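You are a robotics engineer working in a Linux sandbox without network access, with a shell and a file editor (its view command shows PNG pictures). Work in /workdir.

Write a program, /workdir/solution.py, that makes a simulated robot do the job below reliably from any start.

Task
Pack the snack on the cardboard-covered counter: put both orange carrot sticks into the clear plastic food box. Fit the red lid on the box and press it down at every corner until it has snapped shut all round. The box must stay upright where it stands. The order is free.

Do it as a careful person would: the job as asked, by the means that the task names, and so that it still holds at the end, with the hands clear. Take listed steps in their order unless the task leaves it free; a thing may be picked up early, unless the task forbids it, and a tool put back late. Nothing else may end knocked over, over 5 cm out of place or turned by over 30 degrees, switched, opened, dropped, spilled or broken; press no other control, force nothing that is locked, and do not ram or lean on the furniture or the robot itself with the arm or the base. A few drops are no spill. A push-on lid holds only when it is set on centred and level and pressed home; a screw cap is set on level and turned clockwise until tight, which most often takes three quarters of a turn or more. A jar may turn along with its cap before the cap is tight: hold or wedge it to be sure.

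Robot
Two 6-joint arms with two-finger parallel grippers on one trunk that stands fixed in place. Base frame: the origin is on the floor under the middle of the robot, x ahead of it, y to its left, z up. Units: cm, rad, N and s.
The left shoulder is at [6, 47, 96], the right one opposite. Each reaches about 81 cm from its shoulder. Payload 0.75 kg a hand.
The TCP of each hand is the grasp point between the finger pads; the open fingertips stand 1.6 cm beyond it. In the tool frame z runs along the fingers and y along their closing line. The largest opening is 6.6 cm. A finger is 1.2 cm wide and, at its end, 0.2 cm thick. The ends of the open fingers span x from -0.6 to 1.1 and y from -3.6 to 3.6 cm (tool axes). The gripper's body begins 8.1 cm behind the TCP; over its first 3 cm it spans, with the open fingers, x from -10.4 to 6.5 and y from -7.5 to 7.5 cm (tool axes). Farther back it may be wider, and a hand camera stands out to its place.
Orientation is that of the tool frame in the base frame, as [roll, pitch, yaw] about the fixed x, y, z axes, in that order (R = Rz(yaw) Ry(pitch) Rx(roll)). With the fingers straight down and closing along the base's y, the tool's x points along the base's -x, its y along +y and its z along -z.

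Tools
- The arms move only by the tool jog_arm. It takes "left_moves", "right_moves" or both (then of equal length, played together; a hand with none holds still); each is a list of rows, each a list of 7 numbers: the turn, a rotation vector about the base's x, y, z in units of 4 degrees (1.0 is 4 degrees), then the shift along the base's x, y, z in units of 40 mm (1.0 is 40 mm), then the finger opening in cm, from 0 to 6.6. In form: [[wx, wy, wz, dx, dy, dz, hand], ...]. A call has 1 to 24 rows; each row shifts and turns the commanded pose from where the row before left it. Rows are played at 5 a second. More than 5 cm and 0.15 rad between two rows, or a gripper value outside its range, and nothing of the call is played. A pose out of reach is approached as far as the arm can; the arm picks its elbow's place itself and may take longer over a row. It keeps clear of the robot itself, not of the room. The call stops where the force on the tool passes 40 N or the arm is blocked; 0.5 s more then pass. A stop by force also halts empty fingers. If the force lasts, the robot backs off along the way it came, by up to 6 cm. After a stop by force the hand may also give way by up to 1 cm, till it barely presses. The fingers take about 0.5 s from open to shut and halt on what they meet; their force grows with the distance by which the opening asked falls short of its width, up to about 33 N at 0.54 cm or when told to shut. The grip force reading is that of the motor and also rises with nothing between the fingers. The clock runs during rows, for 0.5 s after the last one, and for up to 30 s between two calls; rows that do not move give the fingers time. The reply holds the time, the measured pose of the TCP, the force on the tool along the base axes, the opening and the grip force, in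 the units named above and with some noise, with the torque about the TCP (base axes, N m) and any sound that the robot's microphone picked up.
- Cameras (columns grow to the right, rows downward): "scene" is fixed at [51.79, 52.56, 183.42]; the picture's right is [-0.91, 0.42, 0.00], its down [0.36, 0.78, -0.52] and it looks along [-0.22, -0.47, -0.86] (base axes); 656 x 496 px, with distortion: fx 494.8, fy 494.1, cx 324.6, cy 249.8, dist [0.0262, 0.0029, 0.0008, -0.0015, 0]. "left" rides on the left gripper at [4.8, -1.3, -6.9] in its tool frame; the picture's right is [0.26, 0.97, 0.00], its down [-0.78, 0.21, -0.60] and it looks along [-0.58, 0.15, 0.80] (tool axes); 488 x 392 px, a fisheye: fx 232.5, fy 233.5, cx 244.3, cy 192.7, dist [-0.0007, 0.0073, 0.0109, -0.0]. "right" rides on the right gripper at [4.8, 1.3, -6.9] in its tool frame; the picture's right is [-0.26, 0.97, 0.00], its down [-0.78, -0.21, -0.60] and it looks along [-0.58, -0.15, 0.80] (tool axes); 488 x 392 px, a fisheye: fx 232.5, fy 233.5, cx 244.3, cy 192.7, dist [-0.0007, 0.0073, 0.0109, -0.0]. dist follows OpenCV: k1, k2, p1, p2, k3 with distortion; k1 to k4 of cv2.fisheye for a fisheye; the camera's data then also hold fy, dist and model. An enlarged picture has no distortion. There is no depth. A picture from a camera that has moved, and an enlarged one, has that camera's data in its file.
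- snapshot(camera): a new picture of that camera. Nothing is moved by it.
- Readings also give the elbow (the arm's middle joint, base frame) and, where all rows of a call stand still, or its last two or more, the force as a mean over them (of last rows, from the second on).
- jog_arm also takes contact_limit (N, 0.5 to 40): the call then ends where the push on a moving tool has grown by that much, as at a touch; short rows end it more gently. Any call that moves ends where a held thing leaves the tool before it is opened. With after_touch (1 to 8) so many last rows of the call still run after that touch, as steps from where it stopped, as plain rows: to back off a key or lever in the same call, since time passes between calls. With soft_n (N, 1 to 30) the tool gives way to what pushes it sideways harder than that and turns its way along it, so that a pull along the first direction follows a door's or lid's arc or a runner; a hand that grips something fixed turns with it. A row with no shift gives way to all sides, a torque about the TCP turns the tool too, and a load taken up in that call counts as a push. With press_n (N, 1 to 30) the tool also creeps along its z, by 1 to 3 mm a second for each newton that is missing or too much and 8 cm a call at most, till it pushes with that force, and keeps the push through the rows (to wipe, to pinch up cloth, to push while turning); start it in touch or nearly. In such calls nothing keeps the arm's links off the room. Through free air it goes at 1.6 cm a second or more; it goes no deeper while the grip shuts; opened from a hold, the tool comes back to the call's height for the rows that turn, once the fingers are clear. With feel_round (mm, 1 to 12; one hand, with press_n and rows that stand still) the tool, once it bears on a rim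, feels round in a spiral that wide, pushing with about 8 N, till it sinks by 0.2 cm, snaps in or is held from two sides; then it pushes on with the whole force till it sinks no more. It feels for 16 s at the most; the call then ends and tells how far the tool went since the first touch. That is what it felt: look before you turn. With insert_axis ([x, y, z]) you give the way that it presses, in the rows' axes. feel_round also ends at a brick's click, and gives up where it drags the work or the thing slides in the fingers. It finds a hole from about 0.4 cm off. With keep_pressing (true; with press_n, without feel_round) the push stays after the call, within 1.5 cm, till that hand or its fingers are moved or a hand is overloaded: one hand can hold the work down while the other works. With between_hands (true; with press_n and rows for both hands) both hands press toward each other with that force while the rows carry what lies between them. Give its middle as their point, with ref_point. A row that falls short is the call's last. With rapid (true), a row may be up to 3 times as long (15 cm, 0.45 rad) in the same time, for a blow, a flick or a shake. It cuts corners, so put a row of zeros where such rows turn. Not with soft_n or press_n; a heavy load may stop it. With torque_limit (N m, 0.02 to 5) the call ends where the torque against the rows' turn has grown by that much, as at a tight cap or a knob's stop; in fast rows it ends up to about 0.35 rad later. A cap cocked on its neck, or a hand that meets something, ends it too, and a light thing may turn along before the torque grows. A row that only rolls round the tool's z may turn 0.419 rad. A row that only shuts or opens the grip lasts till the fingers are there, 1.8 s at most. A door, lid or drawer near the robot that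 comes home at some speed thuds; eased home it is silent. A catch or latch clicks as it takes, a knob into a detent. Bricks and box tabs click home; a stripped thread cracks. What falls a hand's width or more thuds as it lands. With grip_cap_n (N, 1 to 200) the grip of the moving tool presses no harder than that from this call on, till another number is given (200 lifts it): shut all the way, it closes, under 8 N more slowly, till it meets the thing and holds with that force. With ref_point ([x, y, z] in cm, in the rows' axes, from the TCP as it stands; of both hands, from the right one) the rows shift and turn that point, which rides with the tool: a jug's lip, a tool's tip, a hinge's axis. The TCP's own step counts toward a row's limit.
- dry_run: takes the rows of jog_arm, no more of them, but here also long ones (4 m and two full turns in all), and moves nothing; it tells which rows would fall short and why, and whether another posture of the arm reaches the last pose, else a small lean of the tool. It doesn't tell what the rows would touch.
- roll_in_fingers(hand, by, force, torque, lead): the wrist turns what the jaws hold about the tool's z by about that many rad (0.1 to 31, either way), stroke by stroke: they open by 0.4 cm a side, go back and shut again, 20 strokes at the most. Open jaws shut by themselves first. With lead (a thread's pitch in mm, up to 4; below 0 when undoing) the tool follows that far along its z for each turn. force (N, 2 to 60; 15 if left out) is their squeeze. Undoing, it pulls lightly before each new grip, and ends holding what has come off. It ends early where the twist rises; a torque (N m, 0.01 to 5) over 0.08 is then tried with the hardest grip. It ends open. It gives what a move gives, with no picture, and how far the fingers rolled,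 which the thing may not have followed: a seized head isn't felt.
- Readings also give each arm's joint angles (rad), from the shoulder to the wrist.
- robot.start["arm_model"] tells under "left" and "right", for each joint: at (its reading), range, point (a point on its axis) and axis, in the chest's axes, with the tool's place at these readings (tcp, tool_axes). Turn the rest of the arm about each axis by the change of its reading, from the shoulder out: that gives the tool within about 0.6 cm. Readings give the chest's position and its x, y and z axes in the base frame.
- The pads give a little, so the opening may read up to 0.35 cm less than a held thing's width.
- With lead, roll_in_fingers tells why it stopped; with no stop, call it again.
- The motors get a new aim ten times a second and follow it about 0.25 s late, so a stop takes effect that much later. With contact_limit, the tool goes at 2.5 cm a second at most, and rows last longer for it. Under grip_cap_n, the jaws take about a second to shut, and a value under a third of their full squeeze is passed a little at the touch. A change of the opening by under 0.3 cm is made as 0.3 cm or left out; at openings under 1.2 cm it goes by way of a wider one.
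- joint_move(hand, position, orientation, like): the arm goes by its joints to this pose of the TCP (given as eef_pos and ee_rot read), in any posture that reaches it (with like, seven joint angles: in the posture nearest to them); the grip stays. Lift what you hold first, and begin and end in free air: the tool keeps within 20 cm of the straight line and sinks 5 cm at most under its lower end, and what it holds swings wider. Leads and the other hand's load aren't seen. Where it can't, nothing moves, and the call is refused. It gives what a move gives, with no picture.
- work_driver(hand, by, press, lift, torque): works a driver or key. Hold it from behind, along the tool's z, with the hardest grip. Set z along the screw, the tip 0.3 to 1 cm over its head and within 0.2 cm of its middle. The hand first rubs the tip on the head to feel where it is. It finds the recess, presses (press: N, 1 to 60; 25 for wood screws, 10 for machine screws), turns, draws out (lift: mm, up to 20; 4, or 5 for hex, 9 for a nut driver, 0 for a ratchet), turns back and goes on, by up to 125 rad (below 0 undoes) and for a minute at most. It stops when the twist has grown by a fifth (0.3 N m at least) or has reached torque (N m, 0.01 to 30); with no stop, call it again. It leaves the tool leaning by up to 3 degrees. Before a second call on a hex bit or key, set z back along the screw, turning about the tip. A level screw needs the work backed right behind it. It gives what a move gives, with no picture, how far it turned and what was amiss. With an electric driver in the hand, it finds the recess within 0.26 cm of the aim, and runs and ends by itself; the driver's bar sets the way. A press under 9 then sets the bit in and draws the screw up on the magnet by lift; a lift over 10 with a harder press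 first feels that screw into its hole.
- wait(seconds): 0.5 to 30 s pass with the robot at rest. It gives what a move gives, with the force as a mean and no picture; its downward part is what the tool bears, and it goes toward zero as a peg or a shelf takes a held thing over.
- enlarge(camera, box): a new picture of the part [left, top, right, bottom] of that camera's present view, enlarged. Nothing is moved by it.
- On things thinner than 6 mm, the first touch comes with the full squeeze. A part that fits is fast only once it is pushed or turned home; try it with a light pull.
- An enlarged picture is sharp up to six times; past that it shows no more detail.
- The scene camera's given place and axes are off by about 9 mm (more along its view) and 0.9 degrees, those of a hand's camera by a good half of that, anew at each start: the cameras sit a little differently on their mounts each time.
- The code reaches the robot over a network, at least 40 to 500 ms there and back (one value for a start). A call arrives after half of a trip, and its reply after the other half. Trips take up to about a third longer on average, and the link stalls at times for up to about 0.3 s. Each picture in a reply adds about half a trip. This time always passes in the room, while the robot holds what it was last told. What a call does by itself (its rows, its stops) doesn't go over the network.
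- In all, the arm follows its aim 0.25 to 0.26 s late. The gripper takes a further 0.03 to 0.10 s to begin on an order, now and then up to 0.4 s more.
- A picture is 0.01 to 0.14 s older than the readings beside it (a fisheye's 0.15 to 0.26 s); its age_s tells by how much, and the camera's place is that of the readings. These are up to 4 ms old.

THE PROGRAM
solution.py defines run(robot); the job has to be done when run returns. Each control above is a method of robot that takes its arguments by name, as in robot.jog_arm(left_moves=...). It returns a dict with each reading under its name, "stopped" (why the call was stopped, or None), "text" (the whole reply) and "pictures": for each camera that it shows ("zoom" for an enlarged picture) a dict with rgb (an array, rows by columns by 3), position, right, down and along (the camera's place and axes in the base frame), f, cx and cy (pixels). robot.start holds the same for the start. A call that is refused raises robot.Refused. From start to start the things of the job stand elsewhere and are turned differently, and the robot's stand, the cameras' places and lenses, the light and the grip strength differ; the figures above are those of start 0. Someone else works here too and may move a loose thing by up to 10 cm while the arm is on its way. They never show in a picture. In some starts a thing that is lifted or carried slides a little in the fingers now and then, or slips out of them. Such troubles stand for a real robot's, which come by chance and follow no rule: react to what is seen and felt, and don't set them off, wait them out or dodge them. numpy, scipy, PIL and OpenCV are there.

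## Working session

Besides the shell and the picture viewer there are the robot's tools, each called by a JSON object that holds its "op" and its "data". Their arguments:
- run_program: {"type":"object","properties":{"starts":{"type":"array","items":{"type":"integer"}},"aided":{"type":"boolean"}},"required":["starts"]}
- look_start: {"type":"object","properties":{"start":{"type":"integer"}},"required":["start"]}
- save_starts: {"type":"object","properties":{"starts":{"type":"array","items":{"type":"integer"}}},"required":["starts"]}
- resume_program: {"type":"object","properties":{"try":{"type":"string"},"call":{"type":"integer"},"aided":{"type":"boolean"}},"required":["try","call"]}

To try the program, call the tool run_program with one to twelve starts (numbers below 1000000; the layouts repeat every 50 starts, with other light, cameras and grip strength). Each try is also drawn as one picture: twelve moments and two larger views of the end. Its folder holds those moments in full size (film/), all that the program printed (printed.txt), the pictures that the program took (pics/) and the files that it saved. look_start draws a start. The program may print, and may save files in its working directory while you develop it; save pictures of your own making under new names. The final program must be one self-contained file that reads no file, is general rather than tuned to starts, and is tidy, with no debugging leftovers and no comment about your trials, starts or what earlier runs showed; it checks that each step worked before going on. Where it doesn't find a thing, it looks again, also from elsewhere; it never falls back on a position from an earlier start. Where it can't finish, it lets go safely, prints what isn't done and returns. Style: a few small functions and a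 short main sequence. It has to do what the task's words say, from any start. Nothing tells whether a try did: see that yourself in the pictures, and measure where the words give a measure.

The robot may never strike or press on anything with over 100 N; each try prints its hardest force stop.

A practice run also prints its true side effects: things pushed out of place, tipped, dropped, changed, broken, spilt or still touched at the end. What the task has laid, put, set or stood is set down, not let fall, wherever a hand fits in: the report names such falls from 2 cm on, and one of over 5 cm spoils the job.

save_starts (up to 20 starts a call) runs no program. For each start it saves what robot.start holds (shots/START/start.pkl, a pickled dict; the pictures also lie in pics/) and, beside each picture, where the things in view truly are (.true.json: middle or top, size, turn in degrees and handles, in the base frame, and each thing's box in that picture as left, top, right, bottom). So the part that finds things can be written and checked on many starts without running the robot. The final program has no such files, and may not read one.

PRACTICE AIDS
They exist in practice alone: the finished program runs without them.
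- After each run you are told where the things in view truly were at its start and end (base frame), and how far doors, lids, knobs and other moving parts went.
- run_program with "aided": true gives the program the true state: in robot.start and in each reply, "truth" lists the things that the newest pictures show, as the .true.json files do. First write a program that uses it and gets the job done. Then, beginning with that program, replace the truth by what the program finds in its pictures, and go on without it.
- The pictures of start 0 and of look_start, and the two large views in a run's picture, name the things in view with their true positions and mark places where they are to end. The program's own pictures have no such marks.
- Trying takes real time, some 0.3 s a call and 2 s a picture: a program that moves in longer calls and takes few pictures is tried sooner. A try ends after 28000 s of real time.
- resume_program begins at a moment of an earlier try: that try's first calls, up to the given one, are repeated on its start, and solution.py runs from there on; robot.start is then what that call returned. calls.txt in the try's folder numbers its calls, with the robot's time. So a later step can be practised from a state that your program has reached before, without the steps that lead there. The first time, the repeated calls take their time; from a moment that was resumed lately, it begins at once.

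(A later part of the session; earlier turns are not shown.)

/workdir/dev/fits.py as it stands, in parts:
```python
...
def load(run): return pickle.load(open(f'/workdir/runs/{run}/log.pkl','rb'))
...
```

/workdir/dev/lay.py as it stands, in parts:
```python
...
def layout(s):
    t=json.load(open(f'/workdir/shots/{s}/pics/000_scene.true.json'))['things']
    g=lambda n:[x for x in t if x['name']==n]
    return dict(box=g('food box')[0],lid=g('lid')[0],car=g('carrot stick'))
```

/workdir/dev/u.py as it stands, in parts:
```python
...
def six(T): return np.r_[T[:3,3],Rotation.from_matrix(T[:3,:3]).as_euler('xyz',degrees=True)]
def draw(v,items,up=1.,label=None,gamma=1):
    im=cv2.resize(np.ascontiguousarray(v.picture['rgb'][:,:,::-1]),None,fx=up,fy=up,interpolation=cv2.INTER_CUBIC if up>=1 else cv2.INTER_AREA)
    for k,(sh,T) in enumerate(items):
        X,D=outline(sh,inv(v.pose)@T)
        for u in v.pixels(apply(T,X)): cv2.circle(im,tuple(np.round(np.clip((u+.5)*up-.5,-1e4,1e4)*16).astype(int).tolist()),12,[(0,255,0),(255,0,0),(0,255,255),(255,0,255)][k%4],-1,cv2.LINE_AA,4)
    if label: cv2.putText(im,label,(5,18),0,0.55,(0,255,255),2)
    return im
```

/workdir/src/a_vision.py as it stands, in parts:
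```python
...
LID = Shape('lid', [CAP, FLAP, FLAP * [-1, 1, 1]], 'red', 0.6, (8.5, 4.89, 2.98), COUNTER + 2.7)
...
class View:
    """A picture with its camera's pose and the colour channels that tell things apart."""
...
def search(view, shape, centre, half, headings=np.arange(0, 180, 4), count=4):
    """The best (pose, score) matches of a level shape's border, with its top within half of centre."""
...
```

```bash
cd /workdir; cat src/b_arm.py; cat src/z_spy.py
```

```text
# ---------------------------------------------------------------- arms

DOWN = turn('y', 180)
JOINTS = [0, 1, 3, 4, 5, 6]  # the reading of the third joint is a placeholder
PLAY = np.array([0.002, 0.016, 0.005, 0.002, 0.002, 0.003])  # how far friction lets each joint trail
LEVER = np.array([1, 1, 1, 20, 20, 20])  # weighs turns against shifts


class Arm:
    """One arm: its kinematics, its moves and the camera on its hand."""

    def __init__(self, robot, side):
        self.robot, self.side = robot, side
        model, chest = robot.start['arm_model'][side], [0, 0, robot.start['chest position'][2]]
        self.zero, self.limits, axes, points = (np.array(model[k])[JOINTS] for k in ('at', 'range', 'axis', 'point'))
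        self.axes, self.points = axes / norm(axes, axis=1, keepdims=True), points + chest
        self.home = pose(np.add(model['tcp'], chest), Rotation.from_matrix(np.transpose(model['tool_axes'])).as_matrix())
        self.limits[2, 0] = 0.5  # keeps the elbow bent
        self.shoulder = self.points[1]
        self.skew = np.eye(3)  # turns the hand as read into the hand as its camera finds it
        self.trail, self.grip, self.snapped = np.zeros(6), OPEN, False
        self.read(robot.start)
        self.mount, self.mount_quality = None, 0
        self.calibrate(robot.start['pictures'][side])

    def read(self, reply):
        position, angles = reply[self.side + '_eef_pos'], reply[self.side + '_ee_rot']
        self.reading = pose(position, Rotation.from_euler('xyz', angles).as_matrix())
        self.joints = np.array(reply[self.side + '_joint angles'])[JOINTS]
        self.opening, self.force = reply[self.side + '_opening'], reply[self.side + '_force']
        self.snapped |= 'heard: snap' in reply['text']
        return reply

    @property
    def pose(self):
        return pose(self.reading[:3, 3], self.skew @ self.reading[:3, :3])

    def calibrate(self, picture):
        """Find where the camera sits on the hand from the open fingers in its picture."""
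        view = View(picture)
        tool, quality = fit([view], FINGERS, self.reading, 1.2, (0.5, 0.5, 0.7, 0.4, 0.4, 0.4))
        if quality >= self.mount_quality:
            self.mount, self.mount_quality = inv(tool) @ view.pose, quality

    def forward(self, joints):
        """The tool's pose and its Jacobian."""
        T, axes, points = np.eye(4), [], []
        for axis, point, angle in zip(self.axes, self.points, joints - self.zero):
            axes.append(T[:3, :3] @ axis)
            points.append(apply(T, point))
            R = cv2.Rodrigues(axis * angle)[0]
            T = T @ pose(point - R @ point, R)
        T = T @ self.home
        return T, np.c_[np.cross(axes, T[:3, 3] - points), axes].T

    def solve(self, goal, joints, margin):
        """The joint angles next to the given ones that come nearest to goal, and the miss."""
        goal = pose(goal[:3, 3], self.skew.T @ goal[:3, :3])
        for _ in range(25):
            T, J = self.forward(joints)
            error, J = difference(T, goal) * LEVER, J * LEVER[:, None]
            if norm(error) < 0.003:
                break
            step = np.linalg.solve(J.T @ J + 0.3 * np.eye(6), J.T @ error)
            joints = np.clip(joints + step / max(1, 5 * np.abs(step).max()), *(self.limits + [margin, -margin]).T)
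        return joints, norm(error)

    def trace(self, goals, stride, margin):
        """Joint angles and miss at each point of the straight ways through goals."""
        joints, start = self.joints, self.pose
        yield self.solve(start, joints, -0.5)
        for goal in goals:
            way = difference(start, goal)
            count = int(max(norm(way[:3]), 30 * norm(way[3:])) / stride) + 1
            for k in range(1, count + 1):
                joints, miss = self.solve(moved(start, way * k / count), joints, margin)
                yield joints, miss
            start = goal

    def reaches(self, *goals):
        """Whether the arm can go through these poses with room to spare in every joint."""
        return all(miss < 0.1 for _, miss in self.trace(goals, 6, 0.2))

    def stretch(self, goal):
        """Distance from the shoulder to the wrist at that pose."""
        return norm((goal @ shift(z=-20))[:3, 3] - self.shoulder)

    def play(self, steps, **options):
        """Play steps (shift, turn) of the commanded pose, split to fit the limits of a row."""
        rows = []
        for step in steps:
            count = int(max(norm(step[:3]) / 4.8, norm(step[3:]) / 0.145)) + 1
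            rows += [[*np.degrees(step[3:]) / 4 / count, *step[:3] / 4 / count, self.grip]] * count
        for i in range(0, len(rows), 24):
            moves = {self.side + '_moves': np.array(rows[i:i + 24]).tolist()}
            stopped = self.read(self.robot.jog_arm(**moves, **options))['stopped']
            if stopped:
                raise Trouble(f'the {self.side} arm was stopped: {stopped}')

    def go(self, *goals, grip=None, stride=3.0):
        """Move straight through goals, leading each joint by what it trails in its direction."""
        self.grip = self.grip if grip is None else grip
        path = [joints for joints, _ in self.trace(goals, stride, 0.05)]
        aims = [path[0] + self.trail]
        for here, there in zip(path, path[1:]):
            self.trail = np.where(np.abs(there - here) > 4e-4, np.sign(there - here) * PLAY, self.trail)
            aims += [here + self.trail] * (len(aims) == 1) + [there + self.trail]
        aims = [self.forward(joints)[0] for joints in aims]
        self.play([difference(a, b) for a, b in zip(aims, aims[1:])])

    def settle(self, *goals, within=0.15, tries=4, **options):
        """Go through goals, then correct until the readings show the last one."""
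        self.go(*goals, **options)
        for _ in range(tries):
            if norm(difference(self.pose, goals[-1]) * [1, 1, 1, 10, 10, 10]) < within:
                break
            self.go(goals[-1])

    def fingers(self, opening, **options):
        self.grip = opening
        self.play([np.zeros(6)] * 3, **options)

    def look(self):
        self.read(self.robot.wait(seconds=0.5))
        picture = self.robot.snapshot(camera=self.side)['pictures'][self.side]
        if self.mount_quality < 0.55 and self.opening > OPEN - 0.1:
            self.calibrate(picture)
        view = View(picture)
        view.pose = self.pose @ self.mount
        return view

    def facing(self, orientation, target, distance):
        """The pose with that orientation from which the camera sees target clear of the fingers."""
        spot = self.mount[:3, 3] + distance * np.array([-0.21, 0, 0.98])
        return pose(target, orientation[:3, :3]) @ pose(-spot)

    def locate(self, shape, guess):
        """Find a level thing near guess. As it is level, it also shows how the hand is skewed."""
        view = self.look()
        matches = search(view, shape, guess[:3, 3], (7, 7), heading(guess) + np.arange(-12, 13, 4), 3)
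        T, quality = max((fit([view], shape, T, 1.2) for T, _ in matches), key=lambda found: found[1])
        if quality < 0.45 or slope(T) > 12 or abs(T[2, 3] - shape.top) > 4:
            raise Trouble(f'the {self.side} camera does not find the {shape.colour} thing')
        upright = guess if abs(difference(T, guess)[5]) < 0.12 else level(T, 0)
        in_hand = inv(self.pose) @ T
        self.skew = upright[:3, :3] @ T[:3, :3].T @ self.skew
        return self.pose @ in_hand


def raised(T, height):
    return shift(z=height) @ T


def lid_hold(lean=52, swing=0, along=0, flip=0, depth=0.6, aside=1.0):
    """The tool in the lid's frame, pinching its -y side between the rim's top and the skirt's lower edge."""
    return (shift(along, -3.7, 0) @ turn('x', lean) @ DOWN @ shift(0, -aside, depth - 0.5 * abs(np.sin(np.radians(swing))))
            @ turn('YZ', (swing, flip)) @ shift(-0.5, 0, -TIP))


# ---- development harness
import pickle, sys, re, traceback, time
np.set_printoptions(precision=2, suppress=True, linewidth=220)
LOG = []
def six(T): return np.r_[T[:3, 3], Rotation.from_matrix(T[:3, :3]).as_euler('xyz', degrees=True)]
class Spy:
    def __init__(s, robot): s.robot = robot; s.start = robot.start; s.Refused = robot.Refused; s.last = robot.start; s.n = 0; s.seen = {}; LOG.append(('call', 'start', {}, robot.start)); global SPY; SPY = s
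    def __getattr__(s, name):
        def call(**k):
            r = getattr(s.robot, name)(**k); s.n += 1; s.last = r; LOG.append(('call', name, k, r))
            extra = [l for l in r['text'].split('\n') if l and not re.match(r'(t:|left|right|chest|stops so|picture|truth)', l)]
            if extra and name not in ('snapshot', 'enlarge'): print('   >>', s.n, r['t'], extra)
            return r
        return call
def truth(name):
    return [x for x in SPY.last.get('truth', []) if x['name'] == name]
def tpose(t, shape): return shift(*t['centre'][:2], t['centre'][2] + t['size'][2] / 2) @ turn('z', t['yaw'])
def tshort(name): return [(*t['centre'], t['yaw'], t['tilt']) for t in truth(name)]
_fit = fit
def fit(views, shape, guess, reach, doubt=(3, 3, 3, 10, 10, 10)):
    T, q = _fit(views, shape, guess, reach, doubt)
    LOG.append(('fit', shape.colour, dict(pictures=[v.picture for v in views], poses=[v.pose.copy() for v in views], guess=guess, reach=reach, doubt=doubt, n=SPY.n, truth=SPY.last.get('truth')), (T, q)))
    return T, q
_run = run
def run(robot):
    out = sys.stdout; sys.stdout = open('out.txt', 'w')
    try: _run(Spy(robot))
    except Exception: traceback.print_exc(file=sys.stdout); print('CRASH', file=out)
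    finally:
        pickle.dump(LOG, open('log.pkl', 'wb')); sys.stdout.close(); sys.stdout = out
        print(''.join(l for l in open('out.txt') if l.startswith('!')), end='')
```

```bash
cd /workdir; cat dev/e9.py; echo -------; cat dev/e7.py; echo ------; cat dev/fake.py; echo -----; cat dev/lay.py dev/u.py dev/fits.py dev/t17.py
```

```text
def run(robot):
    R = Arm(robot, 'right'); L = Arm(robot, 'left')
    rng = np.random.default_rng(int(abs(robot.start['pictures']['scene']['position'][0]) * 100))
    print('mount', six(R.mount), R.mount_quality)
    L.go(shift(20, 47, 114) @ turn('y', -15) @ DOWN)
    home = tpose(truth('lid')[0], LID); home = shift(home[0, 3], home[1, 3] - 2, 94.2) @ turn('z', -90)
    for trial in range(11):
        t = truth('lid')
        if not t or t[0]['tilt'] > 3 or abs(t[0]['centre'][2] - 93.3) > .3: print('lid lost', t); break
        lid = level(tpose(t[0], LID), 94.2)
        if lid[0, 1] < 0: lid = lid @ turn('z', 180)
        P = dict(lean=float(rng.choice([48, 52, 56])), swing=float(rng.choice([0, 0, 0, 15, -15, 25])), along=float(rng.choice([0, 0, 3])), flip=0,
                 depth=float(rng.choice([.3, .45, .6, .75, .9, 1.1])), aside=float(rng.choice([.7, 1., 1., 1.3])))
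        for P['flip'] in rng.permutation([0, 180]).tolist():
            hold = lid_hold(**P); far = R.facing(lid @ hold, lid[:3, 3], 23)
            if R.reaches(far, lid @ hold): break
        else: print('unreachable', P); continue
        print('=== trial', trial, P, 'call', SPY.n)
        try:
            R.go(raised(R.pose, 2), far, grip=OPEN)
            true = lid; lid = R.locate(LID, lid); print('far', six(inv(true) @ lid), 'skew', six(pose(rotation=R.skew))[3:], LOG[-1][3][1])
            for gap in (3, 1, 0):
                R.settle(lid @ hold @ shift(z=-gap), grip=3.2, within=.3 if gap else .08, stride=3 if gap > 2 else 1)
                e = difference(R.pose, lid @ hold @ shift(z=-gap))
                lid, q = fit([R.look()], LID, lid, 1.0 if gap > 2 else .5, (.3, .3, .3, .7, .7, .7))
                print(' gap', gap, 'settle', e[:3], 'lid', six(inv(true) @ lid), '%.2f' % q, tshort('lid'))
            pre = inv(lid) @ R.pose; t0 = tshort('lid')
            R.fingers(0); o1 = R.opening; t1 = tshort('lid')
            R.go(raised(R.pose, 4), stride=1.5); o2 = R.opening; t2 = tshort('lid')
            print(' gripped', six(inv(hold) @ pre), o1, t1, o2, t2)
            held = inv(hold); q2 = q3 = 0; s2 = s3 = None
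            if o2 > .8:
                T, q2 = fit([R.look()], LID, R.pose @ held, 2, (.5, .5, .5, 10, 10, 10)); held = inv(R.pose) @ T; s2 = six(hold @ held)
                p = R.pose; R.go(shift(0, -10, 2) @ p, shift(5, -3, 4) @ p, p, stride=2); robot.wait(seconds=3)
                T, q3 = fit([R.look()], LID, R.pose @ held, 2, (.5, .5, .5, 10, 10, 10)); held = inv(R.pose) @ T; s3 = six(hold @ held)
            print('RES', dict(P=P, pre=six(inv(hold) @ pre).round(2).tolist(), t0=t0, o=(o1, o2, R.opening), t1=t1, t2=t2, t3=tshort('lid'), s2=None if s2 is None else s2.round(1).tolist(), s3=None if s3 is None else s3.round(1).tolist(), q=(round(q2, 2), round(q3, 2))))
            if R.opening > .8:
                goal = home @ inv(held)
                if slope(inv(hold @ held)) > 25 or not R.reaches(goal): goal = raised(home @ hold, .3)
                R.settle(raised(goal, 2), raised(goal, .0), stride=1.5, tries=1)
            R.fingers(3.4); R.go(raised(R.pose @ shift(z=-2), -.5), R.pose @ shift(z=-4), stride=1.); print('put', tshort('lid'))
        except Trouble as e:
            print('trouble', e); R.fingers(3.2); R.go(raised(R.pose @ shift(z=-3), 2))
-------
def main(robot):
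    print(robot.start.keys())
    A=Arm(robot,'right')
    bc=np.array(thing(robot.start,'food box')[0]['centre'])
    rad=np.degrees(np.arctan2(bc[1]+47,bc[0]-6))
    R=rz(rad)@ry(-25)@DOWN
    for u,v in ((0,0),(-1,-1),(1,1),(-1,1),(1,-1)):
        t=thing(A.r,'lid')[0]
        tip=np.array([*t['centre'][:2],101])+rz(t['yaw'])@np.array([u*5.6,v*2.2,0]); p=tip-1.57*R[:,2]
        A.go(p,R,grip=0)
        A.by([0,0,-2.6],step=1)
        for i in range(9):
            r=A.by([0,0,-0.35],still=2); print(u,v,'tip',(A.p+1.57*A.R[:,2]),A.f,tr(r,'lid'),tr(r,'food box')[2:])
            if A.f[2]>28 or r['stopped']: break
        A.send(p+[0,0,1],R); print('lifted',tr(A.r,'lid'),tr(r,'food box'))
    al=50; t=thing(A.r,'lid')[0]
    G=ry(-al)@rz(90)@DOWN
    a=np.radians(al); y=np.array([np.cos(a),0,np.sin(a)]); z=np.array([np.sin(a),0,-np.cos(a)])
    g=np.array([-3.7,0,0])+0.6*z-1.0*y-1.57*z
    c=np.array([*t['centre'][:2],t['foot_top_z'][1]]); Y=rz(t['yaw']+90); p,R=c+Y@g,Y@G; zz=R[:,2]
    A.send(p-zz*3+3*UP,R,grip=3.2)
    A.go(p-zz*2,R); A.send(A.cp+zz*2,A.cR,step=0.7); A.fix(p,R)
    r=A.by(grip=0,still=4); print('shut',A.err(p,R),A.opening,tr(r,'lid'),tr(r,'food box'))
    r=A.by([0,0,3],step=0.7); print('up',A.err(p,R),A.opening,tr(r,'lid'),tr(r,'food box'))
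    zoom(robot,bc+[0,0,3])
------
"""kinematic stand-in, only to catch coding errors"""
import pickle,sys,json,numpy as np
sys.path.insert(0,'/workdir')
import solution as S
class Fake:
    class Refused(Exception): pass
    def __init__(s,n):
        s.start=pickle.load(open(f'/workdir/shots/{n}/start.pkl','rb')); s.start['truth']=json.load(open(f'/workdir/shots/{n}/pics/000_scene.true.json'))['things']; s.r=dict(s.start); S.Spy(s); s.A={k:S.Arm(s,k) for k in('left','right')}
    def jog_arm(s,**k):
        s.r=dict(s.r)
        for side,A in s.A.items():
            for row in k.get(side+'_moves',[]):
                v=np.r_[np.array(row[3:6])*4,np.radians(row[:3])*4]; assert np.linalg.norm(v[:3])<5 and np.linalg.norm(v[3:])<.15
                A.reading=S.moved(A.reading,v); A.joints,m=A.solve(A.reading,A.joints,0)
                s.r[side+'_eef_pos']=A.reading[:3,3]; s.r[side+'_ee_rot']=S.Rotation.from_matrix(A.reading[:3,:3]).as_euler('xyz'); s.r[side+'_joint angles']=np.insert(A.joints,2,0); s.r[side+'_opening']=max(row[6],1.9)
        return s.r
    def snapshot(s,**k): return s.r
    def wait(s,**k): return s.r
if __name__=='__main__':
    import os,time; os.chdir('/tmp'); S.Arm.locate=lambda s,sh,g:(S.fit([s.look()],sh,g,1),g)[1]
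    f=S._fit; S._fit=lambda v,sh,g,r,d:f(v,sh,g,r,d) if sh is S.FINGERS else (g,1.)
    t=time.time(); S.run(Fake(int(sys.argv[1]))); print(open('out.txt').read()[:2500],time.time()-t)
-----
import json,pickle,numpy as np
def layout(s):
    t=json.load(open(f'/workdir/shots/{s}/pics/000_scene.true.json'))['things']
    g=lambda n:[x for x in t if x['name']==n]
    return dict(box=g('food box')[0],lid=g('lid')[0],car=g('carrot stick'))
import sys,pickle,time; sys.path[:0]=['/workdir/dev','/workdir/src']
from a_vision import *; from lay import layout; from mont import mont
np.set_printoptions(precision=2,suppress=True,linewidth=220)
def err(T,t): return np.r_[T[:2,3]-t['centre'][:2],(heading(T)-t['yaw']+90)%180-90]
def six(T): return np.r_[T[:3,3],Rotation.from_matrix(T[:3,:3]).as_euler('xyz',degrees=True)]
def draw(v,items,up=1.,label=None,gamma=1):
    im=cv2.resize(np.ascontiguousarray(v.picture['rgb'][:,:,::-1]),None,fx=up,fy=up,interpolation=cv2.INTER_CUBIC if up>=1 else cv2.INTER_AREA)
    for k,(sh,T) in enumerate(items):
        X,D=outline(sh,inv(v.pose)@T)
        for u in v.pixels(apply(T,X)): cv2.circle(im,tuple(np.round(np.clip((u+.5)*up-.5,-1e4,1e4)*16).astype(int).tolist()),12,[(0,255,0),(255,0,0),(0,255,255),(255,0,255)][k%4],-1,cv2.LINE_AA,4)
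    if label: cv2.putText(im,label,(5,18),0,0.55,(0,255,255),2)
    return im
from u import *
SH={'red':LID,'pale':BOX,'orange':CARROT,'dark':FINGERS}
def load(run): return pickle.load(open(f'/workdir/runs/{run}/log.pkl','rb'))
def views(e):
    out=[]
    for p,T in zip(e[2]['pictures'],e[2]['poses']):
        v=View(p); v.pose=T.copy(); out.append(v)
    return out
if __name__=='__main__':
    L=load(sys.argv[1]); F=[e for e in L if e[0]=='fit']
    ns=[int(a) for a in sys.argv[2].split(',')] if len(sys.argv)>2 else None
    if ns is None:
        for i,e in enumerate(F): print(i,e[1],e[2]['n'],six(e[3][0]),'%.2f'%e[3][1],e[2]['reach'])
    else:
        ims=[]
        for i in ns:
            e=F[i]
            for v in views(e):
                up=float(sys.argv[3]) if len(sys.argv)>3 else 1.3
                ims.append(draw(v,[(SH[e[1]],e[3][0])],up*488/v.picture['rgb'].shape[1],f'{i} n{e[2]["n"]} q{e[3][1]:.2f}'))
        mont(ims,int(sys.argv[4]) if len(sys.argv)>4 else 2,'/workdir/v/a.png') if False else None
        h=max(i.shape[0] for i in ims); w=max(i.shape[1] for i in ims); c=int(sys.argv[4]) if len(sys.argv)>4 else 2
        M=np.zeros((h*((len(ims)+c-1)//c),w*c,3),np.uint8)
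        for k,i in enumerate(ims): M[k//c*h:k//c*h+i.shape[0],k%c*w:k%c*w+i.shape[1]]=i
        cv2.imwrite('/workdir/v/a.png',M)
from u import *
import json
for s in range(40):
    st=pickle.load(open(f'/workdir/shots/{s}/start.pkl','rb')); v=View(st['pictures']['scene']); l=layout(s); out='%2d'%s; t=time.time()
    for sh,true in ((BOX,[l['box']]),(LID,[l['lid']]),(CARROT,l['car'])):
        m=search(v,sh,(42,4,sh.top),(22,46),count=6 if sh is BOX else 4)
        r=[]
        for T,sc in m:
            ok=min(norm(err(T,t_)[:2]) for t_ in true)<5 and min(abs(err(T,t_)[2]) for t_ in true)<8
            q=fit([v],sh,T,.8,(2,2,2,1,1,5))[1] if sh is not CARROT else 0
            r.append((ok,sc,q,T))
        tr=[x for x in r if x[0]]; fa=[x for x in r if not x[0]]
        if sh is CARROT: out+=' | car '+' '.join(('%.2f' if x[0] else '(%.2f)')%x[1] for x in r)
        else: out+=' | %s true %.2f/%.2f false %.2f/%.2f'%(sh.name,max([x[1] for x in tr]+[0]),max([x[2] for x in tr]+[0]),max([x[1] for x in fa]+[0]),max([x[2] for x in fa]+[0]))
    print(out,'%.0fs'%(time.time()-t),flush=True)
```

View /workdir/start0/pics/000_scene.png

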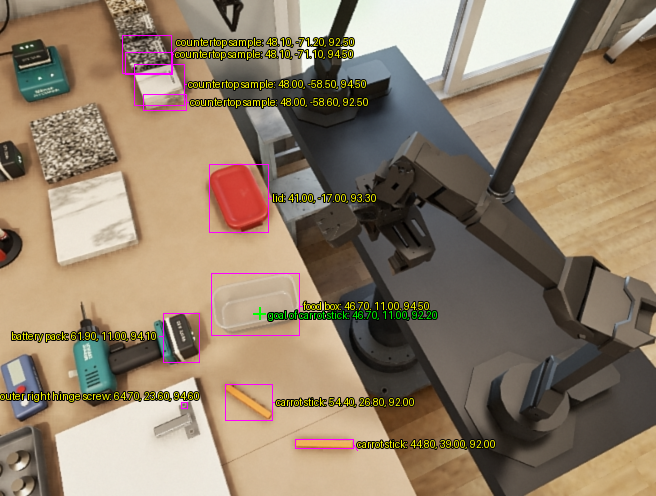

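```bash
cd /workdir/dev; cat > t18.py <<'E'
from u import *
for s in range(40):
    l=layout(s); b=l['box']; d=l['lid']
    print(s,'box',b['centre'][:2],b['yaw'],'lid',d['centre'][:2],d['yaw'],'car',[(c['centre'][:2],c['yaw']) for c in l['car']])
st=pickle.load(open(f'/workdir/shots/21/start.pkl','rb')); v=View(st['pictures']['scene'])
m=search(v,LID,(42,4,LID.top),(22,46))
for T,sc in m: print(six(T),sc)
a=draw(v,[(LID,m[0][0])]); r=cv2.cvtColor(np.uint8(127+127*v.colour['red']),cv2.COLOR_GRAY2BGR)
cv2.imwrite('/workdir/v/a.png',np.hstack([a,r]))
E
python3 t18.py
```

```text
0 box [46.7, 11.0] -11.0 lid [41.0, -17.0] -90.0 car [([54.4, 26.8], 124.0), ([44.8, 39.0], -25.0)]
1 box [41.2, -4.4] -169.0 lid [36.0, -27.0] -90.0 car [([46.5, 24.6], -7.0), ([39.8, 17.6], 127.0)]
2 box [47.1, -8.4] 79.0 lid [36.0, -27.0] -90.0 car [([47.3, 23.0], -162.0), ([32.9, 23.6], 142.0)]
3 box [46.3, -1.7] -55.0 lid [41.0, -22.0] -90.0 car [([47.3, 17.2], -112.0), ([38.3, 16.5], -16.0)]
4 box [41.0, 0.3] 151.0 lid [36.0, -22.0] -90.0 car [([53.6, 32.0], 76.0), ([34.8, 20.3], -178.0)]
5 box [45.4, -2.3] 67.0 lid [36.0, -22.0] -90.0 car [([35.7, 13.2], 36.0), ([35.5, 18.6], -1.0)]
6 box [41.2, 7.4] 105.0 lid [31.0, -17.0] -90.0 car [([27.0, 29.1], 86.0), ([31.9, 39.5], 66.0)]
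7 box [37.6, -0.3] 92.0 lid [36.0, -22.0] -90.0 car [([32.0, 21.3], 82.0), ([37.9, 15.6], 123.0)]
8 box [37.7, 1.9] -136.0 lid [31.0, -17.0] -90.0 car [([43.1, 30.5], -96.0), ([26.9, 31.1], 132.0)]
9 box [37.8, 2.3] 20.0 lid [36.0, -22.0] -90.0 car [([45.3, 17.6], -89.0), ([36.6, 16.6], -153.0)]
10 box [40.8, -3.8] -88.0 lid [36.0, -27.0] -90.0 car [([50.4, 14.7], -33.0), ([32.7, 19.2], -138.0)]
11 box [40.2, -0.8] 89.0 lid [36.0, -22.0] -90.0 car [([44.3, 31.7], 17.0), ([43.8, 24.2], 40.0)]
12 box [35.2, 5.0] 26.0 lid [31.0, -17.0] -90.0 car [([28.5, 23.4], 20.0), ([43.0, 33.7], 159.0)]
13 box [47.5, -9.7] -20.0 lid [41.0, -27.0] -90.0 car [([45.1, 15.4], 32.0), ([44.2, 24.9], 99.0)]
14 box [35.4, 0.8] -156.0 lid [31.0, -17.0] -90.0 car [([45.1, 25.3], -71.0), ([36.4, 17.3], 171.0)]
15 box [42.1, 1.2] 85.0 lid [31.0, -22.0] -90.0 car [([26.7, 19.7], 76.0), ([43.7, 18.6], 54.0)]
16 box [33.5, -7.8] -168.0 lid [31.0, -27.0] -90.0 car [([41.3, 4.7], -65.0), ([35.6, 29.6], 42.0)]
17 box [41.6, 6.5] 96.0 lid [31.0, -17.0] -90.0 car [([42.3, 24.1], -54.0), ([30.2, 16.5], -93.0)]
18 box [33.5, -3.0] 139.0 lid [31.0, -22.0] -90.0 car [([40.5, 29.0], -76.0), ([44.8, 18.3], 168.0)]
19 box [38.7, 1.9] 14.0 lid [31.0, -17.0] -90.0 car [([37.7, 16.8], -178.0), ([33.2, 34.9], 64.0)]
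20 box [45.3, 4.3] -123.0 lid [36.0, -22.0] -90.0 car [([46.9, 25.9], -146.0), ([37.6, 23.6], -72.0)]
21 box [39.2, 2.8] -27.0 lid [36.0, -22.0] -90.0 car [([44.9, 22.3], -129.0), ([36.8, 17.0], -79.0)]
22 box [43.9, -2.2] 45.0 lid [41.0, -22.0] -90.0 car [([54.7, 32.1], 29.0), ([51.0, 10.6], -20.0)]
23 box [36.9, 4.5] -42.0 lid [31.0, -22.0] -90.0 car [([38.4, 26.2], -125.0), ([29.3, 17.3], 17.0)]
24 box [33.1, 7.5] -32.0 lid [31.0, -17.0] -90.0 car [([35.0, 24.3], -121.0), ([27.5, 21.9], 86.0)]
25 box [43.1, 9.7] -19.0 lid [41.0, -17.0] -90.0 car [([52.1, 22.2], -13.0), ([46.8, 28.6], -152.0)]
26 box [44.5, -3.7] -177.0 lid [36.0, -22.0] -90.0 car [([36.8, 14.4], 46.0), ([39.1, 27.6], -116.0)]
27 box [48.0, -3.7] -95.0 lid [36.0, -27.0] -90.0 car [([50.7, 9.7], -35.0), ([47.3, 24.0], 85.0)]
28 box [37.1, 0.8] -167.0 lid [31.0, -17.0] -90.0 car [([40.0, 36.6], -159.0), ([30.0, 31.4], -75.0)]
29 box [38.4, -3.8] 25.0 lid [36.0, -27.0] -90.0 car [([50.9, 18.2], -71.0), ([32.0, 15.8], 53.0)]
30 box [43.0, 0.3] 122.0 lid [41.0, -22.0] -90.0 car [([51.4, 17.1], 1.0), ([42.6, 34.2], 143.0)]
31 box [38.6, 2.1] -9.0 lid [36.0, -17.0] -90.0 car [([42.6, 37.4], -114.0), ([37.2, 28.3], -15.0)]
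32 box [42.9, -1.7] -135.0 lid [41.0, -22.0] -90.0 car [([52.5, 16.7], -109.0), ([52.4, 28.3], 174.0)]
33 box [48.0, -2.3] -85.0 lid [36.0, -22.0] -90.0 car [([34.9, 24.3], 77.0), ([45.8, 19.5], 155.0)]
34 box [40.7, -0.2] 83.0 lid [36.0, -22.0] -90.0 car [([33.9, 19.7], -62.0), ([49.0, 16.4], 13.0)]
35 box [45.2, 9.5] -84.0 lid [41.0, -17.0] -90.0 car [([59.3, 26.2], 88.0), ([39.5, 30.0], 120.0)]
36 box [40.8, -2.9] -49.0 lid [36.0, -22.0] -90.0 car [([37.4, 27.9], 71.0), ([35.5, 12.6], -17.0)]
37 box [40.6, -1.1] -146.0 lid [36.0, -22.0] -90.0 car [([45.7, 16.9], -76.0), ([43.7, 31.2], 160.0)]
38 box [39.6, 0.6] 38.0 lid [36.0, -22.0] -90.0 car [([47.8, 25.5], 149.0), ([34.9, 16.8], 86.0)]
39 box [44.9, 3.4] 163.0 lid [41.0, -22.0] -90.0 car [([46.2, 19.9], 6.0), ([45.0, 31.4], 100.0)]
[ 35.8 -15.2  94.2   0.    0.   92. ] 0.6916133
[ 33.2 -18.8  94.2   0.    0.   24. ] 0.6729705
[ 36.  -16.   94.2   0.    0.   92. ] 0.65442234
[ 35.  -15.   94.2   0.    0.  104. ] 0.64706755
```

View /workdir/v/a.png

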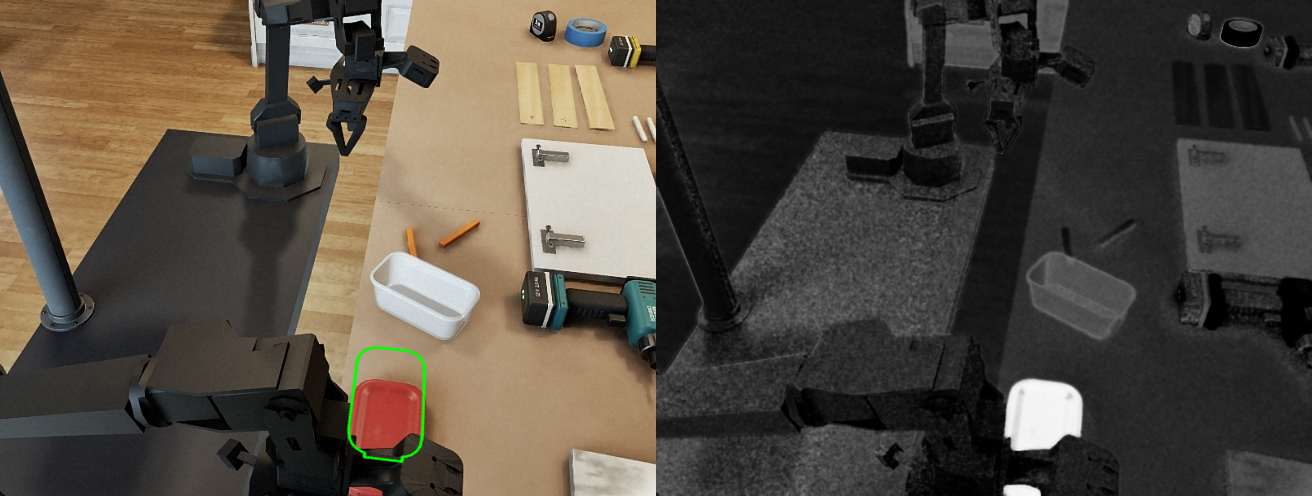

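```bash
cd /workdir; cat dev/e8.py | head -70; python3 - <<'E'
import pickle,numpy as np
np.set_printoptions(precision=2,suppress=True,linewidth=200)
s=pickle.load(open('shots/0/start.pkl','rb'))
for k in('left','right'):
    m=s['arm_model'][k]
    for a in m: print(k,a,np.array(m[a]).round(2).tolist())
print(s['pictures']['left'].keys())
E
```

```text
def main(robot):
    A=Arm(robot,'right'); L=Arm(robot,'left')
    lid=thing(robot.start,'lid')[0]; box=thing(robot.start,'food box')[0]; bc=np.array(box['centre'])
    al,be,off,cap,tests={-88:(52,0,0,200,[(0.25,0,0),(0,0.25,0),(-0.25,0,2),(0.5,0,0),(0,0.5,0)]),151:(52,0,0,8,[(0,-0.35,0),(-0.4,0,0),(0,0,-3.5),(0.35,0.35,0),(0,0.8,0)]),-123:(54,17,4.5,200,[(0,0,0),(0,0,0)]),45:(52,0,4.5,12,[(0,0,0),(0,0,0)])}[int(box['yaw'])]
    if int(box['yaw'])==-88:
        p=robot.start['pictures']['scene']; c=np.array([42,22,112.]); v=c-p['position']; v/=np.linalg.norm(v)
        x=np.cross(v,UP); x/=np.linalg.norm(x); z=np.cross(v,x)
        for X in (x,v):
            R=np.c_[X,np.cross(z,X),z]
            if L.K.path(L.q,c,R) is None: R=R@rz(180)
            L.go(c,R,grip=3); keep(zoom(robot,c-7*z,17),'gripper')
    L.go(*watch_pose(bc+2*UP,95,42,31),grip=6.6)
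    rad=np.degrees(np.arctan2(bc[1]+47,bc[0]-6))
    az=rad+(box['yaw']+90-rad+90)%180-90
    sg=1 if az<rad else -1
    g,G=grasp(al,sg*be,-sg*off,0)
    c=np.array([*lid['centre'][:2],94.2]); Y=rz(lid['yaw']+90)
    A.go(c+Y@g-(Y@G)[:,2]*14+2*UP,Y@G,grip=6.6)
    keep(robot.snapshot(camera='right'),'far')
    keep(robot.snapshot(camera='left'),'box'); keep(handzoom(L,bc),'box'); keep(zoom(robot,bc),'box')
    for k,(dx,dy,dw) in enumerate(tests):
        print('=== test',dx,dy,dw)
        if k:
            t=thing(A.r,'lid')[0]; c=np.array(t['centre'])+[0,0,0.85]; Y=rz(az+(t['yaw']+90-az+90)%180-90)
        p,R=c+Y@g,Y@G; zz=R[:,2]
        A.go(p-zz*2.5,R,grip=3.2)
        if not k: keep(robot.snapshot(camera='right'),'near')
        A.send(A.cp+zz*2.5,A.cR,step=0.8); A.fix(p,R)
        print('at',A.err(p,R),A.f,tr(A.r,'lid'))
        r=A.by(grip=0,still=5,grip_cap_n=cap); print('shut',A.opening,r['right_finger_force'],tr(r,'lid'))
        r=A.by([0,0,5 if k else 11],step=1.5); print('up',A.opening,tr(r,'lid'))
        if A.opening<1: break
        Y2=rz(az); c2=np.array([*bc[:2],102.5]); g2,G2=grasp(al-8,sg*be,-sg*off,0)
        A.send(c2+Y2@g2,Y2@G2,step=2.5); print('over',A.opening,tr(A.r,'lid'),A.q)
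        if A.opening<1: break
        for h in (101.8,101.3,101.2,98.9):
            t=thing(A.r,'lid')[0]; lc=np.array(t['centre']); b=thing(A.r,'food box')[0]
            dyaw=(b['yaw']+dw-t['yaw']+90)%180-90
            rise=lc[2]-(A.p+A.R@G2.T@(np.array([-4.2,-sg*off,-0.85])-g2))[2]+0.15
            tilt=t['tilt']*np.sign(rise) if h>101.25 else 0
            Q=rz(dyaw if h>100 else 0)@Y2@ry(tilt)@Y2.T
            goal=np.array([*b['centre'][:2],h-0.85])+Y2@[dx,dy,0]
            p,R=goal+Q@(A.p-lc),Q@A.R
            A.fix(p,R,step=0.7); print(h,'rise %.2f'%rise,A.f,A.opening,tr(A.r,'lid'),tr(A.r,'food box'))
            if h==101.2 and k<2: keep(handzoom(L,bc+3*UP),'hover'); keep(zoom(robot,bc+3*UP),'hover')
            if h==101.2 and k<1: keep(robot.snapshot(camera='right'),'hover')
        A.by(grip=3.2,still=3); print('open',tr(A.r,'lid'),tr(A.r,'food box'))
        A.by(-A.R[:,2]*4,step=1); print('back',tr(A.r,'lid'),tr(A.r,'food box'))
        if k in (0,len(tests)-1): keep(handzoom(L,bc+UP),'on')
left at [0.85, -0.01, 0.0, 1.11, 0.0, 2.04, 0.85]
left range [[-3.05, 3.05], [-1.82, 1.22], [0.0, 0.0], [0.03, 3.11], [-3.05, 3.05], [-1.83, 2.2], [-3.05, 3.05]]
left point [[6.0, 47.0, -4.8], [6.0, 47.0, 0.0], [6.0, 47.0, 0.0], [9.81, 42.65, 30.03], [21.6, 29.18, 38.95], [27.49, 22.44, 43.41], [27.42, 22.51, 32.93]]
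left axis [[0.0, 0.0, -1.0], [0.75, 0.66, 0.0], [0.0, 0.0, 0.0], [0.75, 0.66, 0.0], [-0.59, 0.67, -0.45], [0.75, 0.66, -0.0], [0.01, -0.01, 1.0]]Traceback (most recent call last):
  File "<stdin>", line 6, in <module>
numpy._core._exceptions._UFuncOutputCastingError: Cannot cast ufunc 'multiply' output from dtype('float64') to dtype('bool') with casting rule 'same_kind'
```

```bash
cd /workdir; grep -n -A8 "def watch_pose\|def handzoom" dev/lib1.py; python3 - <<'E'
import pickle,numpy as np
s=pickle.load(open('shots/0/start.pkl','rb'))
for k in('left','right'):
    m=s['arm_model'][k]
    for a in m: print(k,a,m[a])
print(s['pictures']['left'].keys())
E
```

```text
86:def handzoom(A,c,half=13):
87-    sg=1 if A.side=='right' else -1
88-    al=np.array([-0.578,-0.153*sg,0.802]); ri=np.array([-0.255*sg,0.967,0]); dn=np.cross(al,ri)
89-    p=dict(position=A.p+A.R@[4.78,1.28*sg,-6.9],right=A.R@ri,down=A.R@dn,along=A.R@al,f=232.5,cx=244.3,cy=192.7,model='fisheye',dist=[0,0.0073,0.0109,0])
90-    u,v=project(p,c)[0]; h=232*half/np.linalg.norm(c-p['position'])
91-    return A.robot.enlarge(camera=A.side,box=[int(max(0,u-h)),int(max(0,v-h*.8)),int(min(487,u+h)),int(min(391,v+h*.8))])
92:def watch_pose(c,az,el,dist):
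93-    R=rz(az+180)@ry(-(90-el-12))@DOWN
94-    cam=c+dist*(rz(az)@ry(-el)@[1,0,0])
95-    return cam-R@[4.78,0,-6.9],R
96-def grasp(al,be,off,flip,deep=0.6):
97-    G=ry(-al)@rx(be)@rz(90+flip)@DOWN
98-    a=np.radians(al); y=np.array([np.cos(a),0,np.sin(a)]); z=np.array([np.sin(a),0,-np.cos(a)])
99-    return np.array([-3.7,off,0])+(deep-0.6*abs(np.sin(np.radians(be))))*z-1.0*y-1.57*G[:,2],G
left at [0.8519, -0.00576, 0.0, 1.11457, 0.0007, 2.04256, 0.85155]
left range [[-3.05433, 3.05433], [-1.81514, 1.22173], [0.0, 0.0], [0.03491, 3.10669], [-3.05433, 3.05433], [-1.8326, 2.19911], [-3.05433, 3.05433]]
left point [[6.0, 47.0, -4.8], [6.0, 47.0, 0.0], [6.0, 47.0, 0.0], [9.81, 42.65, 30.03], [21.6, 29.18, 38.95], [27.49, 22.44, 43.41], [27.42, 22.51, 32.93]]
left axis [[0.0, 0.0, -1.0], [0.7525, 0.6586, 0.0], [0.0, 0.0, 0.0], [0.7525, 0.6586, 0.0], [-0.5895, 0.6736, -0.4457], [0.7527, 0.6583, -0.0007], [0.007, -0.007, 1.0]]
left slides [False, False, False, False, False, False, False]
left tcp [27.36, 22.58, 23.43]
left tool_axes [[-1.0, -0.0002, 0.0062], [-0.0001, 1.0, 0.007], [-0.0062, 0.007, -1.0]]
right at [0.00122, -0.3351, 0.0, 1.58406, -0.0014, 1.90084, -0.00349]
right range [[-3.05433, 3.05433], [-1.81514, 1.22173], [0.0, 0.0], [0.03491, 3.10669], [-3.05433, 3.05433], [-1.8326, 2.19911], [-3.05433, 3.05433]]
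right point [[6.0, -47.0, -4.81], [6.0, -47.0, 0.0], [6.0, -47.0, 0.0], [1.76, -47.0, 30.29], [20.73, -46.98, 36.62], [30.21, -46.97, 39.78], [30.13, -46.99, 29.31]]
right axis [[0.0, 0.0, 1.0], [-0.0011, 1.0, 0.0], [0.0, 0.0, 0.0], [-0.0011, 1.0, 0.0], [0.9486, 0.0011, 0.3165], [-0.0007, 1.0, -0.0014], [-0.0081, -0.0014, -1.0]]
right slides [False, False, False, False, False, False, False]
right tcp [30.06, -47.0, 19.81]
right tool_axes [[-1.0, -0.0034, 0.0073], [-0.0034, 1.0, -0.0013], [-0.0073, -0.0014, -1.0]]
dict_keys(['position', 'right', 'down', 'along', 'f', 'cx', 'cy', 'fy', 'dist', 'model', 'age_s', 'rgb'])
```

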